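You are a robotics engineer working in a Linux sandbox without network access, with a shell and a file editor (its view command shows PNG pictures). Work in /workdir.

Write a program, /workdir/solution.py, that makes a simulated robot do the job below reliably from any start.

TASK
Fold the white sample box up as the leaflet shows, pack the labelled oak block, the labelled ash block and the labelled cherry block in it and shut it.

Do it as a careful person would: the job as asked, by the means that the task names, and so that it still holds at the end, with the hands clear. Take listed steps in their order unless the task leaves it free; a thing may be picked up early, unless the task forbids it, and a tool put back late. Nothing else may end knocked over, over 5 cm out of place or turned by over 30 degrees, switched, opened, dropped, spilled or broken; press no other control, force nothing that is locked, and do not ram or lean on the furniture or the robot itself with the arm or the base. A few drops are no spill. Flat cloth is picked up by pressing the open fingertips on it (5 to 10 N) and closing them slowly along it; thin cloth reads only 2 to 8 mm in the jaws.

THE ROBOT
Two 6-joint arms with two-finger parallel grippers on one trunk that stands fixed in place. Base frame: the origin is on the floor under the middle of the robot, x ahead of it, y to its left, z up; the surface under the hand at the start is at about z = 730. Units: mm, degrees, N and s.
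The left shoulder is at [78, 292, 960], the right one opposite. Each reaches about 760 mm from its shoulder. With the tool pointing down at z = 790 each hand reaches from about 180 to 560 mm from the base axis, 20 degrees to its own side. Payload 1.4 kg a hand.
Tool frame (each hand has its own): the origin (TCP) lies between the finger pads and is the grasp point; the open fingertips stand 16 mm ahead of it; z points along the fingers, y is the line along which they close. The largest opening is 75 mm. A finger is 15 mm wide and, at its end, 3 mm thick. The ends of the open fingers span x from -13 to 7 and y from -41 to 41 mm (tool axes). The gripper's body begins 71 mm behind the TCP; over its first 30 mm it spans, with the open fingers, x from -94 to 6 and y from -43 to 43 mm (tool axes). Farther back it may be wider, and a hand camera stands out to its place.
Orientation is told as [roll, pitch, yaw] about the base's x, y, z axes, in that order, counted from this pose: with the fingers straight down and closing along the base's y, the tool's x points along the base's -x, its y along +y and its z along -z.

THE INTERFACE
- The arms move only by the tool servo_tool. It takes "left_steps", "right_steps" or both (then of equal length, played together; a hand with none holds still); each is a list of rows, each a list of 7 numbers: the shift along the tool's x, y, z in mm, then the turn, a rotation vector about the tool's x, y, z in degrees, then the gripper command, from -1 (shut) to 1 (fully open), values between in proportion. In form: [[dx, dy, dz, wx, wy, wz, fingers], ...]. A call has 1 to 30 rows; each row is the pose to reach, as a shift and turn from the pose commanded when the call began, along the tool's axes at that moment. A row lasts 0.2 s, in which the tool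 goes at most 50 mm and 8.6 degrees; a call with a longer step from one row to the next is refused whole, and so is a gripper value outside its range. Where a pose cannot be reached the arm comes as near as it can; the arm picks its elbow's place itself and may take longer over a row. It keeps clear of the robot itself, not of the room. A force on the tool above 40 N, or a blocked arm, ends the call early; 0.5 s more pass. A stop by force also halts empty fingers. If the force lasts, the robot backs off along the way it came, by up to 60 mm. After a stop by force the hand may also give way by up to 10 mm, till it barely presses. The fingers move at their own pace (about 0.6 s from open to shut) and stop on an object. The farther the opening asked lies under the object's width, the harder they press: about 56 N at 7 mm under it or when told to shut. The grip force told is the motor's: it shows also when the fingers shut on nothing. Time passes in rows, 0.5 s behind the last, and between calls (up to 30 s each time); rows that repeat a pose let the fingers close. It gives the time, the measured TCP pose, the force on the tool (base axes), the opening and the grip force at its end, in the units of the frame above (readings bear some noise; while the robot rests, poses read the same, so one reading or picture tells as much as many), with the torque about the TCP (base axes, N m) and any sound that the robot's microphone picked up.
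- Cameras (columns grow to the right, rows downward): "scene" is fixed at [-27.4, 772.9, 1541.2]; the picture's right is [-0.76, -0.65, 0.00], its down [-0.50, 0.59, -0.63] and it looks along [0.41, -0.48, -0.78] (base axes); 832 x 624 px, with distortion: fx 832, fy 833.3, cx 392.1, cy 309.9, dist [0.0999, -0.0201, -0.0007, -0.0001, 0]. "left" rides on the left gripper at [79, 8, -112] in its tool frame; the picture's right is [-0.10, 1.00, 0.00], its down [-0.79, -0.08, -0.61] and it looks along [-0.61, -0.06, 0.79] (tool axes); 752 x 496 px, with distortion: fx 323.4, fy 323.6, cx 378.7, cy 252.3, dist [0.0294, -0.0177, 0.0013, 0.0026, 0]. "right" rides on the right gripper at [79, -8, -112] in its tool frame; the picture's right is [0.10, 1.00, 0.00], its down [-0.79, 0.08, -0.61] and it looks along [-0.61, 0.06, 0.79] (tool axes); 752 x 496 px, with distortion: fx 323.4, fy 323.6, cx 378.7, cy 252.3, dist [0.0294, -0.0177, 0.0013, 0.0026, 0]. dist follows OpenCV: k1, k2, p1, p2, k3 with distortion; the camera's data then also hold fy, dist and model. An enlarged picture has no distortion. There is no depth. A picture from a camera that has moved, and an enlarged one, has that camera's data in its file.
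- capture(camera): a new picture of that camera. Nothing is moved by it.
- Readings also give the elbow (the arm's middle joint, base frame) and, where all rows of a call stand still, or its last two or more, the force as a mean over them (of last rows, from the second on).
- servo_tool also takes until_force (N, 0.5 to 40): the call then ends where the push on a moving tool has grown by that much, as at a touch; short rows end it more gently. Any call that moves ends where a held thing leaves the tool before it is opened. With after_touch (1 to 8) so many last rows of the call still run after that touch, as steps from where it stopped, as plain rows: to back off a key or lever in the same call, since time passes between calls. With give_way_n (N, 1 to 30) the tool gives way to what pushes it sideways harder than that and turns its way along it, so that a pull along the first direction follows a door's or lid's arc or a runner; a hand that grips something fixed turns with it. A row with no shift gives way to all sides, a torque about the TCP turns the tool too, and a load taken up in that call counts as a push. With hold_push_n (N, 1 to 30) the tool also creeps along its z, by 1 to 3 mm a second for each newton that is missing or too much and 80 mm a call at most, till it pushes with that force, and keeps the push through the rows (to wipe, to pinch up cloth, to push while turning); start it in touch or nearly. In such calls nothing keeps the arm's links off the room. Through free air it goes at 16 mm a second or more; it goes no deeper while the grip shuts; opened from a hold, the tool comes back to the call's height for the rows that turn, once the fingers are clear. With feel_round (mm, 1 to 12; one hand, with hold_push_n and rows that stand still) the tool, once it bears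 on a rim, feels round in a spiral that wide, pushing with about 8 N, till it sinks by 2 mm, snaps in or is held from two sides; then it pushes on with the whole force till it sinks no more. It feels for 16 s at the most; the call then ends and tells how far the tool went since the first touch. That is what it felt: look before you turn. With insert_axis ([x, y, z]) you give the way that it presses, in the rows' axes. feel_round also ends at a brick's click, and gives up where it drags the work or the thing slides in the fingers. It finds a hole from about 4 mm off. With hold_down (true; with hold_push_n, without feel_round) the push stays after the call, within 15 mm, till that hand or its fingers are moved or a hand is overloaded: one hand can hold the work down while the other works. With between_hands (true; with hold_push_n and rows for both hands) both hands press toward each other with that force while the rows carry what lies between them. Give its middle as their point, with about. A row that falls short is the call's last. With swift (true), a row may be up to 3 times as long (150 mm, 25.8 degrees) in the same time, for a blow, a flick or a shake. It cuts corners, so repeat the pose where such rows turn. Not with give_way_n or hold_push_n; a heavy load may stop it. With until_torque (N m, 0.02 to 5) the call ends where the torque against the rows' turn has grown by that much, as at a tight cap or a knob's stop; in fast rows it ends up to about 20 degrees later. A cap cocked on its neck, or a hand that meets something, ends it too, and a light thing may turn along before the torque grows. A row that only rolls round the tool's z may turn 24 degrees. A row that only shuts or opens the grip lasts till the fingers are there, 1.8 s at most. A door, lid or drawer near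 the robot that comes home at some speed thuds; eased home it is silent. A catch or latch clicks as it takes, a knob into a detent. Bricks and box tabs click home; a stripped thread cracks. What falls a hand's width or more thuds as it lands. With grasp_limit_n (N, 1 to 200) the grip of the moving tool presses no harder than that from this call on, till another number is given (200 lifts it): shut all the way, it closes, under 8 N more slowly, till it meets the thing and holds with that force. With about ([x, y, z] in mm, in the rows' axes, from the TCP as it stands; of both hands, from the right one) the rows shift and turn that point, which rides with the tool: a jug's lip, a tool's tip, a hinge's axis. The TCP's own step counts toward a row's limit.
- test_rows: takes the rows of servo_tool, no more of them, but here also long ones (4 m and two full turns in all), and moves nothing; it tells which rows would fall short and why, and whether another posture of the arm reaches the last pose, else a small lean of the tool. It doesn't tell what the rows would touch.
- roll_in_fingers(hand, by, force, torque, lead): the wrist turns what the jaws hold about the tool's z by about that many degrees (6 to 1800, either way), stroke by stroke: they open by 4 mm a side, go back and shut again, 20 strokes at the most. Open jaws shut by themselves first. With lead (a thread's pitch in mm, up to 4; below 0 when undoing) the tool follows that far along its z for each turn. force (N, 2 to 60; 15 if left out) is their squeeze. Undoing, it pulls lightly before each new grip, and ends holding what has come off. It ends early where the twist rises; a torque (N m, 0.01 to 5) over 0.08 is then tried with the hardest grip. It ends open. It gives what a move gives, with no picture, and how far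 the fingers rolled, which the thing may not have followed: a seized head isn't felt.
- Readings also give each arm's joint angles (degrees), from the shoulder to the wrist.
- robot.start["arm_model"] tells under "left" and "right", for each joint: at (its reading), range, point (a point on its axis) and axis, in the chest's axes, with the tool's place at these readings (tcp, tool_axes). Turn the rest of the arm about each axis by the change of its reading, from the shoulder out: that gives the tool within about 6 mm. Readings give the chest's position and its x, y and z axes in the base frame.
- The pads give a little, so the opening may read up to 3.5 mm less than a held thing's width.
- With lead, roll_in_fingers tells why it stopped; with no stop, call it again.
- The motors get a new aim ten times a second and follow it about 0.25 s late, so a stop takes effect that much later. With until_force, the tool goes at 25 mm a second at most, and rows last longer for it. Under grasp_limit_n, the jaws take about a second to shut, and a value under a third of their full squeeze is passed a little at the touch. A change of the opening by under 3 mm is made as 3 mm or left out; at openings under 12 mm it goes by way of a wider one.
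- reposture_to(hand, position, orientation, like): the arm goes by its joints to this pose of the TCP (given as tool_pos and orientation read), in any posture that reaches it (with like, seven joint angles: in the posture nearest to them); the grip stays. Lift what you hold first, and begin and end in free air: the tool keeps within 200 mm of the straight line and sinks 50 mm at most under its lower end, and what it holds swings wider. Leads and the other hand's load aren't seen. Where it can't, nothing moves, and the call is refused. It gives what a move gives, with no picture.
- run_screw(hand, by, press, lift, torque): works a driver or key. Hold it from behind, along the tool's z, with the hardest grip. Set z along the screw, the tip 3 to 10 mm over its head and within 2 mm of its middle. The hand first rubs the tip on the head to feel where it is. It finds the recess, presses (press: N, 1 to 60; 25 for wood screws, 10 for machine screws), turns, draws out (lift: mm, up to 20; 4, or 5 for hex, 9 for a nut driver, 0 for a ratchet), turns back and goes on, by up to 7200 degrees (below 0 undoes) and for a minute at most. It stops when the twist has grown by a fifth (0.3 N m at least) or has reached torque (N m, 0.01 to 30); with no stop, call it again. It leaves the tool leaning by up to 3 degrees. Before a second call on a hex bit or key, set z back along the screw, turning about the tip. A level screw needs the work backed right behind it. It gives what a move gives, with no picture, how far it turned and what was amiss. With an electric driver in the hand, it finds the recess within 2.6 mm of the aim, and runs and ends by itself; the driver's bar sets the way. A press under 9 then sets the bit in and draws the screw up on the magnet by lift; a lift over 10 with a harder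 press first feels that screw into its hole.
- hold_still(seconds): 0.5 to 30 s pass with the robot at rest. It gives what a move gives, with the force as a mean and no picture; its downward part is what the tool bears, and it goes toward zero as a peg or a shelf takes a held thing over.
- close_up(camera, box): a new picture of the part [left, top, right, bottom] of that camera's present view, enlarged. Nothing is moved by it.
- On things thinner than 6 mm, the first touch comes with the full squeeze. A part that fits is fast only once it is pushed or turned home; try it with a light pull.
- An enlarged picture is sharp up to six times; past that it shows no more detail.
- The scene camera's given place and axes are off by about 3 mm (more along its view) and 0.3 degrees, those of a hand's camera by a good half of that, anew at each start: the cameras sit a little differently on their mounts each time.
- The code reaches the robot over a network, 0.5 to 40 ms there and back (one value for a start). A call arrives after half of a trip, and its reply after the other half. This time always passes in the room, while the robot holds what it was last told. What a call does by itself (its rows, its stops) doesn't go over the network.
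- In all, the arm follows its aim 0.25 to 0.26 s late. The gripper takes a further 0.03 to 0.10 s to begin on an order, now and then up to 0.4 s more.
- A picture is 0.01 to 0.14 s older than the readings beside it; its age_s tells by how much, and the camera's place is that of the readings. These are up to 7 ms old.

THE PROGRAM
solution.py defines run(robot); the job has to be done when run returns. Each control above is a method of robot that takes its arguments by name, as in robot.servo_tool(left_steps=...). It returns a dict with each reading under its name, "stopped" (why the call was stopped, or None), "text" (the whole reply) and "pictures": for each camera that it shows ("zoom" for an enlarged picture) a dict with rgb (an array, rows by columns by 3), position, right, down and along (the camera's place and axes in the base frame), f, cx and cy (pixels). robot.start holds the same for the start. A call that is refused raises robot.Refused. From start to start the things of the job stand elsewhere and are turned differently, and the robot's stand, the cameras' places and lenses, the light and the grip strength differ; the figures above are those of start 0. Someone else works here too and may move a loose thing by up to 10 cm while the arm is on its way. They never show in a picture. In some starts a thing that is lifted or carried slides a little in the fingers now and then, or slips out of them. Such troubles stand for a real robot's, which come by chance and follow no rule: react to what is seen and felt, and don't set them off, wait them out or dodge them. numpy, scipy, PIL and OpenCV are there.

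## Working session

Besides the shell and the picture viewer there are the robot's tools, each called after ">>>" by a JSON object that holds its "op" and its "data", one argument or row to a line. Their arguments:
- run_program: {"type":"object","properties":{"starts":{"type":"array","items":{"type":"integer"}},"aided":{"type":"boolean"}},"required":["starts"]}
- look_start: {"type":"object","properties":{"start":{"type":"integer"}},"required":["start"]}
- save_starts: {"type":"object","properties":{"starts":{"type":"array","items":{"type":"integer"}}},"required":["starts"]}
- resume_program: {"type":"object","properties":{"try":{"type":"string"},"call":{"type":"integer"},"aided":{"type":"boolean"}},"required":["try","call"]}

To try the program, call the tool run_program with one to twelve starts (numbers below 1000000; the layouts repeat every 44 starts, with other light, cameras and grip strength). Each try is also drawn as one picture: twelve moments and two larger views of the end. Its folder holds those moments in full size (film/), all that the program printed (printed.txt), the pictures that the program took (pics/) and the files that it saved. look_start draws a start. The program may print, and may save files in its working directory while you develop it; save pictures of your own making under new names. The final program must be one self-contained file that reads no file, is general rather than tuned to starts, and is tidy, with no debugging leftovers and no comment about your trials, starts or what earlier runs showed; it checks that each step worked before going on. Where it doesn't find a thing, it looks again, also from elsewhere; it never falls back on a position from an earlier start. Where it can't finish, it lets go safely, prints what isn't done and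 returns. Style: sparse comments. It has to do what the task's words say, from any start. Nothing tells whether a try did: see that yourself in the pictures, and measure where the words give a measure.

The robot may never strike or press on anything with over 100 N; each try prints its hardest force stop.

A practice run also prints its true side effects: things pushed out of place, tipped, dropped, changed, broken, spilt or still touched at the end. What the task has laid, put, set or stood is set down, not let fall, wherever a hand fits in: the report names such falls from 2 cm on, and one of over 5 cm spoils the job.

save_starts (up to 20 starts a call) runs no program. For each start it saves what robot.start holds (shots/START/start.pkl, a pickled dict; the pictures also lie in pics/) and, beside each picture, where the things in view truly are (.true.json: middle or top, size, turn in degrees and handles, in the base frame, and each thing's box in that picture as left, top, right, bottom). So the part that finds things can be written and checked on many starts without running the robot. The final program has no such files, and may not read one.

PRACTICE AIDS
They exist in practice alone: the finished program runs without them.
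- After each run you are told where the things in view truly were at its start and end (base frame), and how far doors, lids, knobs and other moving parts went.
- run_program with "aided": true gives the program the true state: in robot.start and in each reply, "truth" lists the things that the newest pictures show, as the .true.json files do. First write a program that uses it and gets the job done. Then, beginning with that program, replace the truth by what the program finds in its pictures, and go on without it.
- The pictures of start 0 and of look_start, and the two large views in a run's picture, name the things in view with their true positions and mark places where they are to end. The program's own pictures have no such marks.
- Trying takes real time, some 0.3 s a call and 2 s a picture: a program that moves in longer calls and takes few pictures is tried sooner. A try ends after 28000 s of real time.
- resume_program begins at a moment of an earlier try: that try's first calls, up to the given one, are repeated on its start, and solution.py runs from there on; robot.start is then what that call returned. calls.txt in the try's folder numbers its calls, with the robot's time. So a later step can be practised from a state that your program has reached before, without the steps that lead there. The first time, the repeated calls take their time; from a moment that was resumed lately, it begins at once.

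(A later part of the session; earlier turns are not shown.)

```bash
cd /workdir && ls -la src tools exp && wc -l src/*
```

```text
exp:
total 132
drwxr-xr-x  2 agent agent  4096 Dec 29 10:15 .
drwxr-xr-x 12 agent agent  4096 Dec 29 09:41 ..
-rw-r--r--  1 agent agent  1253 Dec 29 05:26 e1.py
-rw-r--r--  1 agent agent  1274 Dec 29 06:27 e10.py
-rw-r--r--  1 agent agent   748 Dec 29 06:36 e11.py
-rw-r--r--  1 agent agent   207 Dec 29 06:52 e12.py
-rw-r--r--  1 agent agent  1239 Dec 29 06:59 e13.py
-rw-r--r--  1 agent agent  1459 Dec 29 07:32 e14.py
-rw-r--r--  1 agent agent   336 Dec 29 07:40 e15.py
-rw-r--r--  1 agent agent   207 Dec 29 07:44 e16.py
-rw-r--r--  1 agent agent   145 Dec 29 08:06 e17.py
-rw-r--r--  1 agent agent   226 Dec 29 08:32 e18.py
-rw-r--r--  1 agent agent   126 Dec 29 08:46 e19.py
-rw-r--r--  1 agent agent  1114 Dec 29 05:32 e2.py
-rw-r--r--  1 agent agent   145 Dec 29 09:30 e20.py
-rw-r--r--  1 agent agent   126 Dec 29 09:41 e21.py
-rw-r--r--  1 agent agent   822 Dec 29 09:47 e22.py
-rw-r--r--  1 agent agent   243 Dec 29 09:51 e23.py
-rw-r--r--  1 agent agent   771 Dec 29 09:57 e24.py
-rw-r--r--  1 agent agent  2360 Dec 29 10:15 e25.py
-rw-r--r--  1 agent agent  1152 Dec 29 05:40 e3.py
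-rw-r--r--  1 agent agent  2799 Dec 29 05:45 e4.py
-rw-r--r--  1 agent agent  1527 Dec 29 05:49 e5.py
-rw-r--r--  1 agent agent   848 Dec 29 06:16 e6.py
-rw-r--r--  1 agent agent  1095 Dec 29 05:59 e7.py
-rw-r--r--  1 agent agent  1504 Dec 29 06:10 e8.py
-rw-r--r--  1 agent agent  1925 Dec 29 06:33 e9.py
-rw-r--r--  1 agent agent 19824 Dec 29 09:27 fold_with_ridge_press.py
-rw-r--r--  1 agent agent  2079 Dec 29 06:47 lib.py

src:
total 96
drwxr-xr-x  2 agent agent  4096 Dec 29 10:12 .
drwxr-xr-x 12 agent agent  4096 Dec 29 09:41 ..
-rw-r--r--  1 agent agent 14675 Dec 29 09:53 core.py
-rw-r--r--  1 agent agent  5161 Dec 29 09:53 dbg.py
-rw-r--r--  1 agent agent  5037 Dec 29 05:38 dev0.py
-rw-r--r--  1 agent agent  2287 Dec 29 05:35 dev1.py
-rw-r--r--  1 agent agent 19288 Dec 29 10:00 fold.py
-rw-r--r--  1 agent agent  2747 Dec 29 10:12 lid.py
-rw-r--r--  1 agent agent  4663 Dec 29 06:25 model.py
-rw-r--r--  1 agent agent 11682 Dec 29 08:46 place.py
-rw-r--r--  1 agent agent  7069 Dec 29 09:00 plan.py

tools:
total 88
drwxr-xr-x  2 agent agent 4096 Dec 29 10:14 .
drwxr-xr-x 12 agent agent 4096 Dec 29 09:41 ..
-rw-r--r--  1 agent agent 3194 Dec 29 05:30 cal1.py
-rw-r--r--  1 agent agent 2802 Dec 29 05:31 cal2.py
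-rw-r--r--  1 agent agent  130 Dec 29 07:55 dry.sh
-rw-r--r--  1 agent agent  662 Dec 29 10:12 env.py
-rw-r--r--  1 agent agent 1985 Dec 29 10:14 fake.py
-rw-r--r--  1 agent agent 1377 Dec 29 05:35 id1.py
-rw-r--r--  1 agent agent  621 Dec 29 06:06 jl.py
-rwxr-xr-x  1 agent agent  246 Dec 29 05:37 last.sh
-rw-r--r--  1 agent agent 1269 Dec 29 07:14 lead.py
-rw-r--r--  1 agent agent  286 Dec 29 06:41 maps.py
-rwxr-xr-x  1 agent agent  154 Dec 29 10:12 mk.sh
-rw-r--r--  1 agent agent  597 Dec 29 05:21 mont.py
-rw-r--r--  1 agent agent  811 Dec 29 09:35 noise.py
-rwxr-xr-x  1 agent agent  190 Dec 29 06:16 pr.sh
-rw-r--r--  1 agent agent 1128 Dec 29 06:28 probe.py
-rw-r--r--  1 agent agent 2022 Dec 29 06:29 probe2.py
-rw-r--r--  1 agent agent 1220 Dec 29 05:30 rect.py
-rw-r--r--  1 agent agent  745 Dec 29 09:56 rows.py
-rw-r--r--  1 agent agent  634 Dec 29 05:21 summ.py
-rw-r--r--  1 agent agent  766 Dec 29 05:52 top.py
  354 src/core.py
   69 src/dbg.py
   94 src/dev0.py
   39 src/dev1.py
  369 src/fold.py
   55 src/lid.py
   99 src/model.py
  255 src/place.py
  142 src/plan.py
 1476 total
```

```bash
cd /workdir && cat src/core.py src/model.py
```

```text
"""Folds the sample box, packs the three blocks in it and shuts it."""
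import re
from collections import namedtuple

import cv2
import numpy as np
from scipy.ndimage import map_coordinates
from scipy.optimize import least_squares
from scipy.spatial.distance import cdist

TABLE = 730.0
UP = np.array([0.0, 0.0, 1.0])
NONE = np.zeros(3)


class Trouble(Exception):
    """A step that could not be done."""


class NoWay(Trouble):
    """No clear way was found."""


# ---------------------------------------------------------------- geometry

def vec(*values):
    return np.array(values, float)


def unit(v):
    return np.asarray(v, float) / np.linalg.norm(v)


def rv(degrees):
    return cv2.Rodrigues(np.radians(np.asarray(degrees, float)))[0]


def turn_of(R):
    w = vec(R[2, 1] - R[1, 2], R[0, 2] - R[2, 0], R[1, 0] - R[0, 1]) / 2
    sine, cosine = np.linalg.norm(w), (np.trace(R) - 1) / 2
    if cosine < -0.99:
        return np.degrees(cv2.Rodrigues(np.ascontiguousarray(R))[0].ravel())
    return np.degrees(w * (np.arctan2(sine, cosine) / sine if sine > 1e-9 else 1.0))


def T(R=np.eye(3), p=NONE):
    M = np.eye(4)
    M[:3, :3] = R
    M[:3, 3] = p
    return M


def inv(M):
    return T(M[:3, :3].T, -M[:3, :3].T @ M[:3, 3])


def apply(M, points):
    return np.asarray(points, float) @ M[:3, :3].T + M[:3, 3]


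def about(point, degrees):
    R = rv(degrees)
    return T(R, point - R @ point)


def squared(R):
    U, _, V = np.linalg.svd(R)
    return U @ V


def blend(A, B, share):
    R = A[:3, :3] @ rv(turn_of(A[:3, :3].T @ B[:3, :3]) * share)
    return T(R, A[:3, 3] + (B[:3, 3] - A[:3, 3]) * share)


def gap(A, B):
    return np.linalg.norm(B[:3, 3] - A[:3, 3]), np.linalg.norm(turn_of(A[:3, :3].T @ B[:3, :3]))


def flat_pose(x, y, yaw, z=TABLE):
    return T(rv([0, 0, yaw]), [x, y, z])


def yaw_of(M):
    return np.degrees(np.arctan2(M[1, 0], M[0, 0]))


def wrap(angle, period=360.0):
    return (angle + period / 2) % period - period / 2


def cos(degrees):
    return np.cos(np.radians(degrees))


def sin(degrees):
    return np.sin(np.radians(degrees))


# ---------------------------------------------------------------- the arms

DOWN = np.diag([-1.0, 1.0, -1.0])
TIP = vec(1.5, 0, 16)
JOINTS = [0, 1, 3, 4, 5, 6]
STIFFNESS = np.radians([80, 80, 80, 10, 10, 10])  # N m per degree
FRICTION = vec(0.25, 1.0, 0.6, 0.5, 0.48, 0.42)  # degrees of lag
GIVE = 0.16  # mm per N that the readings don't show

# A pose of the tool, the force it is to exert at the tool point `at`, and its opening.
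Aim = namedtuple('Aim', 'pose force at opening', defaults=(NONE, TIP, None))


def stacked(aims):
    return Aim(*(np.array(column, float) for column in zip(*aims)))


def moved(frame, aim):
    return aim._replace(pose=frame @ aim.pose, force=aim.force @ frame[:3, :3].T)


def lifted(aim, height):
    return aim._replace(pose=T(p=UP * height) @ aim.pose, force=NONE)


def pressing(aim, press, sideways=NONE):
    return aim._replace(pose=T(p=-UP * GIVE * press) @ aim.pose, force=sideways - press * UP)


def placed(point, R, at=TIP):
    return T(R, np.asarray(point, float) - R @ at)


def leaning(heading, lean):
    """Fingers level with each other, pointing down and by `lean` toward the heading."""
    return rv([0, 0, heading]) @ rv([0, -lean, 0]) @ DOWN


def sole(lean):
    return vec(1.5 + 5.5 * np.clip(lean / 5, -1, 1), 0, 16)


class Kinematics:
    def __init__(self, model, chest):
        self.axes = np.array([unit(a) for a in np.array(model['axis'])[JOINTS]])
        self.points = p = np.array(model['point'])[JOINTS] + chest
        self.zero = np.array(model['at'])[JOINTS]
        self.limits = np.array(model['range'], float)[JOINTS]
        self.tool = T(squared(np.array(model['tool_axes']).T), np.array(model['tcp']) + chest)
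        wrist = p[5] + self.axes[5] * ((p[4] - p[5]) @ self.axes[5])
        self.wrist = apply(inv(self.tool), wrist)
        self.lengths = np.linalg.norm([p[2] - p[1], p[3] - p[2], wrist - p[3]], axis=1)
        self.neck = np.linalg.norm((p[1] - p[0])[:2])
        shapes = self.shape(self.pose(self.zero + np.eye(7, 6, -1)))[0]
        self.signs = np.sign(np.diag(shapes[1:] - shapes[0]))
        self.origin = self.zero - self.signs * shapes[0]

    def chain(self, q):
        """The tool's pose, and each joint's axis and a point on it; q may hold many postures."""
        M, axes, points = np.broadcast_to(np.eye(4), q.shape[:-1] + (4, 4)), [], []
        for axis, point, angle in zip(self.axes, self.points, (q - self.zero).T):
            axes.append(M[..., :3, :3] @ axis)
            points.append(M[..., :3, :3] @ point + M[..., :3, 3])
            K = np.zeros((4, 4))
            K[:3] = np.c_[np.cross(np.eye(3), axis), np.cross(point, axis)]
            M = M @ (np.eye(4) + np.multiply.outer(sin(angle), K) + np.multiply.outer(1 - cos(angle), K @ K))
        return M @ self.tool, np.stack(axes, -2), np.stack(points, -2)

    def pose(self, q):
        return self.chain(q)[0]

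    def torques(self, q, force, at):
        M, axes, points = self.chain(q)
        point = (M[..., :3, :3] @ at[..., None])[..., 0] + M[..., :3, 3]
        return (np.cross(axes, point[..., None, :] - points) * force[..., None, :]).sum(-1) / 1000

    def shape(self, poses):
        """For many poses at once: the links' angles, the reach left, and shoulder, elbow and wrist points."""
        upper, fore, hand = self.lengths
        x, z = poses[:, :3, 0], poses[:, :3, 2]
        wrist = poses[:, :3, :3] @ self.wrist + poses[:, :3, 3]
        heading = np.arctan2(*(wrist - self.points[0])[:, 1::-1].T)
        out = np.c_[np.cos(heading), np.sin(heading), 0 * heading]

        def ray(rise):
            return out * np.cos(rise)[:, None] + UP * np.sin(rise)[:, None]
        shoulder = vec(*self.points[0][:2], self.points[1][2]) + self.neck * out
        pitch = np.arctan2((z * out).sum(1), -z[:, 2]) - np.pi / 2
        knuckle = wrist - hand * ray(pitch)
        d = knuckle - shoulder
        span = np.linalg.norm(d, axis=1)
        rise = np.arctan2(d[:, 2], (d * out).sum(1)) + np.arccos(
            np.clip((upper ** 2 + span ** 2 - fore ** 2) / (2 * upper * span), -1, 1))
        bend = np.arccos(np.clip((span ** 2 - upper ** 2 - fore ** 2) / (2 * upper * fore), -1, 1))
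        across = ray(pitch + np.pi / 2)
        sway = np.arcsin(np.clip((z * np.cross(UP, out)).sum(1), -1, 1))
        roll = np.arctan2((np.cross(x, across) * z).sum(1), -(x * across).sum(1))
        angles = np.degrees(np.c_[heading, rise, bend, rise - bend - pitch, sway, roll])
        return angles, upper + fore - span, (shoulder, shoulder + upper * ray(rise), knuckle, wrist, across)

    def inverse(self, poses):
        """Joint angles for each pose, and the degrees left to the nearest limit."""
        angles, reach, _ = self.shape(poses)
        q = self.origin + self.signs * angles
        slack = np.minimum(q - self.limits[:, 0], self.limits[:, 1] - q).min(1)
        return q, np.minimum(slack, reach / 2 - 1)


class Arm:
    """Plans in true coordinates and makes up for joint offsets, friction and softness."""

    def __init__(self, cell, hand):
        start = cell.robot.start
        self.cell, self.hand = cell, hand
        self.kin = Kinematics(start['arm_model'][hand], vec(0, 0, round(start['chest position'][2])))
        self.offset, self.bias, self.lag = np.zeros(6), vec(0, 0, -0.3, 0, 0, 0), FRICTION.copy()
        self.opening, self.adrift, self.laden = self.read('opening'), False, False
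        self.rest, self.brace = vec(-15, -5, 95, 70, 90, 0), None
        self.restart()

    def read(self, name):
        return self.cell.reply[f'{self.hand}_{name}']

    def joints(self):
        return np.array(self.read('joint angles'))[JOINTS]

    def read_pose(self):
        roll, pitch, yaw = self.read('orientation')
        return T(rv([0, 0, yaw]) @ rv([0, pitch, 0]) @ rv([roll, 0, 0]) @ DOWN, self.read('tool_pos'))

    def restart(self):
        self.sent, self.q = self.read_pose(), self.joints()
        self.side, self.torque, self.force = np.zeros(6), np.zeros(6), NONE

    def pose(self):
        return self.kin.pose(self.joints() + self.offset)

    def goal(self):
        return self.kin.pose(self.q + self.offset)

    def command(self, q, torque):
        self.side = np.clip(self.side + (q - self.q) / 0.05, -1, 1)
        self.q, self.torque = q, torque
        row = {self: (self.kin.pose(q + self.bias + self.lag * self.side + torque / STIFFNESS), self.opening)}
        if self.brace:
            arm, hold = self.brace
            row.update(arm.command(arm.q, arm.kin.torques(arm.q, hold.force - self.force * (0.5, 0.5, 0), hold.at)))
        return row

    def solve(self, pose):
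        (q,), (slack,) = self.kin.inverse(pose[None])
        if slack < -4:
            raise Trouble('a pose is out of the %s arm\'s reach' % self.hand)
        return q - self.offset

    def row(self, aim):
        q, self.force = self.solve(aim.pose), aim.force
        return self.command(q, self.kin.torques(q, aim.force, aim.at))

    def move(self, *aims, step=30.0, turn=6.0, hold=0, ease=False, **options):
        """Goes through the aims in straight lines."""
        rows = []
        for aim in aims:
            self.solve(aim.pose)
        for aim in aims:
            A, B, torque, force = self.goal() @ T(p=aim.at), aim.pose @ T(p=aim.at), self.torque, self.force
            change = np.abs(self.kin.torques(self.q, aim.force, aim.at) - torque).max()
            count = int(np.ceil(max(*np.divide(gap(A, B), (step, turn)), change / 0.7, 1.0) - 0.01))
            self.opening = self.opening if aim.opening is None else aim.opening
            shares = np.arange(1, count + 1) / count
            if ease and aim is aims[-1]:
                shares = np.r_[shares[:-1], 1 - vec(0.45, 0.15, 0.03, 0) / count]
            for share in shares:
                q = self.kin.inverse((blend(A, B, share) @ T(p=-aim.at))[None])[0][0] - self.offset
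                self.force = force + share * (aim.force - force)
                rows.append(self.command(q, torque + share * (self.kin.torques(q, aim.force, aim.at) - torque)))
        self.send(rows + rows[-1:] * hold, **options)

    def follow(self, aims, limit=8.0, gain=0.7, **options):
        """Goes from aim to aim against a load, adding what force it takes to stay on the way."""
        extra = NONE
        for aim in aims:
            self.move(aim._replace(force=aim.force + extra), **options)
            levers = self.kin.torques(self.q, np.eye(3), aim.at)
            give = levers / STIFFNESS @ levers.T * np.radians(1000) + GIVE * np.eye(3)
            extra = extra + gain * np.linalg.solve(give, apply(aim.pose, aim.at) - apply(self.pose(), aim.at))
            extra = extra * min(1, limit / np.linalg.norm(extra))
            self.cell.spy(self, extra, aim.at)  #D

    def swing(self, *stops, pace=7.0):
        rows = []
        for q in stops:
            start = self.q
            count = int(np.ceil(max(np.abs((q - start) / [0.8, 0.8, 1, 1, 1, 1.2]).max() / pace, 1)))
            rows += [self.command(start + (q - start) * (i + 1) / count, np.zeros(6)) for i in range(count)]
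        self.send(rows)

    def grip(self, opening, hold=0, **options):
        self.opening = opening
        self.send([self.command(self.q, self.torque)] * (1 + hold), **options)

    def settle(self, within=1.5):
        """In free air, corrects what the readings say is left of the way."""
        for _ in range(2):
            shift, turn = gap(self.pose() @ T(p=TIP), self.goal() @ T(p=TIP))
            if shift < within and turn < 0.4 * within:
                return
            error = np.clip(self.q - self.joints(), -1.2, 1.2)
            before = self.bias + self.lag * self.side
            self.side = np.where(np.abs(error) > 0.25, np.sign(error), self.side)
            self.bias = np.clip(self.bias + 0.5 * error, -1.2, 1.2)
            after = self.bias + self.lag * self.side
            self.send([{self: (self.kin.pose(self.q + before + (after - before) * share), self.opening)}
                       for share in (0.55, 0.8, 0.93, 1.0)])

    def send(self, rows, **options):
        """Each row tells the pose to command and the opening, for this arm and for one that braces it."""
        arms, again = list(rows[0]), 0
        while rows:
            steps, last = [], {arm: arm.sent for arm in arms}
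            for row in rows:
                count = int(max(max(np.divide(gap(last[arm], row[arm][0]), (49.0, 8.4))) for arm in arms)) + 1
                steps += [{arm: (blend(last[arm], row[arm][0], (i + 1) / count), row[arm][1]) for arm in arms}
                          for i in range(count)]
                last = {arm: row[arm][0] for arm in arms}
            tables, rows = {}, steps[30:]
            for arm in arms:
                back, table = inv(arm.sent), tables.setdefault(arm.hand + '_steps', [])
                for arm.sent, opening in (step[arm] for step in steps[:30]):
                    D = back @ arm.sent
                    table.append([float(x) for x in (*D[:3, 3], *turn_of(D[:3, :3]), opening / 37.5 - 1)])
            reply = self.cell.reply = self.cell.robot.servo_tool(**tables, **options)
            self.cell.heard += reply.get('heard') or ''
            short = [float(mm) + 4 * float(degrees)
                     for mm, degrees in re.findall(r'short by ([\d.]+) mm and ([\d.]+) degrees', reply['text'])]
            for arm in arms:
                arm.adrift |= bool(short or reply['stopped'])
            # A pad that merely comes off the card stops the call too.
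            parted = re.search(r'row (\d+).*left the tool', reply['stopped'] or '')
            if parted and not self.laden and again < 4:
                rows, again = steps[max(int(parted.group(1)) - 2, 0):], again + 1
                for arm in arms:
                    arm.sent = arm.read_pose()
            elif reply['stopped'] or max(short, default=0) > 12:
                for arm in arms:
                    arm.restart()
                raise Trouble('the %s arm was stopped' % self.hand)

    def anchor(self):
        """In free air after a stop: commands a known pose, from which the rows count again."""
        R = self.sent[:3, :3] @ DOWN
        angles = np.degrees([np.arctan2(R[2, 1], R[2, 2]), -np.arcsin(R[2, 0]), np.arctan2(R[1, 0], R[0, 0])])
        self.cell.reply = self.cell.robot.reposture_to(hand=self.hand, position=self.sent[:3, 3].tolist(),
                                                       orientation=angles.tolist(), like=list(self.read('joint angles')))
        self.adrift = False

# ---------------------------------------------------------------- the blank
# Box axes: u across the box, v from its front toward the lid, w up from the table.

CARD = 3.0


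def mirrored(points):
    return points + [(-u, v) for u, v in points[::-1]]


def make_panels():
    """name: (parent, point on the crease, crease axis, outline, outline edges that are creases)"""
    panels = {
        'base': (None, None, None, mirrored([(96.5, -86.5), (96.5, 86.5)]), range(4)),
        'front': ('base', (0, -86.5), (-1, 0), mirrored([(97.5, -134.7), (97.5, -86.5)]), (1, 3)),
        'top': ('front', (0, -134.7), (-1, 0), mirrored([(93.2, -141.4), (93.2, -134.7)]), (1, 3)),
        'inner': ('top', (0, -141.4), (-1, 0),
                  mirrored([(35.0, -186.0), (37.0, -189.2), (68.2, -189.2), (70.2, -186.0), (90.3, -186.0),
                            (93.0, -141.4)]), (5,)),
        'back': ('base', (0, 86.5), (1, 0), mirrored([(96.2, 86.5), (96.2, 134.7)]), (1, 3)),
        'lid': ('back', (0, 134.7), (1, 0), mirrored([(92.2, 134.7), (92.2, 297.2)]), range(4)),
        'tuck': ('lid', (0, 297.2), (1, 0), mirrored([(86.7, 297.2), (75.3, 336.3)]), (3,)),
    }
    for tag, s in (('+', 1), ('-', -1)):
        def half(points):
            return [(s * u, v) for u, v in points]
        panels['side' + tag] = ('base', (s * 96.5, 0), (0, -s),
                                half([(96.5, -83.2), (143.5, -83.2), (143.5, 83.2), (96.5, 83.2)]), (0, 2, 3))
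        panels['front ear' + tag] = ('side' + tag, (0, -83.2), (-1, 0),
                                     half([(99.6, -83.2), (99.6, -142.2), (131.8, -142.2), (141.8, -122.0),
                                           (141.8, -83.2)]), (4,))
        panels['back ear' + tag] = ('side' + tag, (0, 83.2), (1, 0),
                                    half([(99.6, 83.2), (99.6, 138.3), (132.0, 138.3), (141.8, 118.3),
                                          (141.8, 83.2)]), (4,))
        panels['wing' + tag] = ('lid', (s * 92.2, 0), (0, -s),
                                half([(92.2, 140.7), (99.5, 142.0), (107.0, 147.3), (115.3, 156.5),
                                      (123.5, 169.3), (131.7, 185.3), (131.7, 274.5), (92.2, 290.2)]), (7,))
    return panels


PANELS = make_panels()
CREASES = [name for name in PANELS if name != 'base']
SLOTS = [[(s * 34.4, -77.2), (s * 70.8, -77.2), (s * 70.8, -81.7), (s * 34.4, -81.7)] for s in (1, -1)]


def panel_frames(angles):
    """For each panel, the motion that takes its place in the flat blank to its folded place."""
    frames = {'base': np.eye(4)}
    for name in CREASES:
        parent, point, axis = PANELS[name][:3]
        p = np.array([*point, CARD / 2])
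        R = rv(np.array([*axis, 0.0]) * angles.get(name, 0.0))
        frames[name] = frames[parent] @ T(R, p - R @ p)
    return frames


def edge_samples(spacing=5.0):
    """Points on the cut edges of the flat blank, their outward normals and their panels."""
    points, normals, owners = [], [], []
    outlines = [(name, p[3], p[4], 1) for name, p in PANELS.items()] + [('base', s, (1, 3), -1) for s in SLOTS]
    for name, outline, creases, sense in outlines:
        a = np.array(outline, float)
        b = np.roll(a, -1, 0)
        sense *= np.sign(np.sum(a[:, 0] * b[:, 1] - a[:, 1] * b[:, 0]))
        for i, (p, q) in enumerate(zip(a, b)):
            length = np.linalg.norm(q - p)
            if i in creases or length < 6:
                continue
            n = max(1, int(length / spacing))
            for t in (np.arange(n) + 1) / (n + 1):
                points.append(p + t * (q - p))
                normals.append(sense * np.array([q[1] - p[1], p[0] - q[0]]) / length)
                owners.append(name)
    return np.array(points), np.array(normals), np.array(owners)


EDGE_POINTS, EDGE_NORMALS, EDGE_OWNERS = edge_samples()


def face_samples(spacing=12.0):
    samples = {}
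    for name, panel in PANELS.items():
        outline = np.array(panel[3], np.float32)
        low, high = outline.min(0), outline.max(0)
        u, v = (np.linspace(a, b, int((b - a) / spacing) + 2) for a, b in zip(low, high))
        samples[name] = np.array([(x, y, CARD / 2) for x in u for y in v
                                  if cv2.pointPolygonTest(outline, (float(x), float(y)), True) > -2])
    return samples


FACE_POINTS = face_samples()


def card_points(angles, names=PANELS, above=8.0):
    """Points of the panels that stand up from the table, in box axes."""
    frames = panel_frames(angles)
    points = np.concatenate([apply(frames[name], FACE_POINTS[name]) for name in names])
    return np.r_[points[points[:, 2] > above], [(0, 0, -500)]]
```

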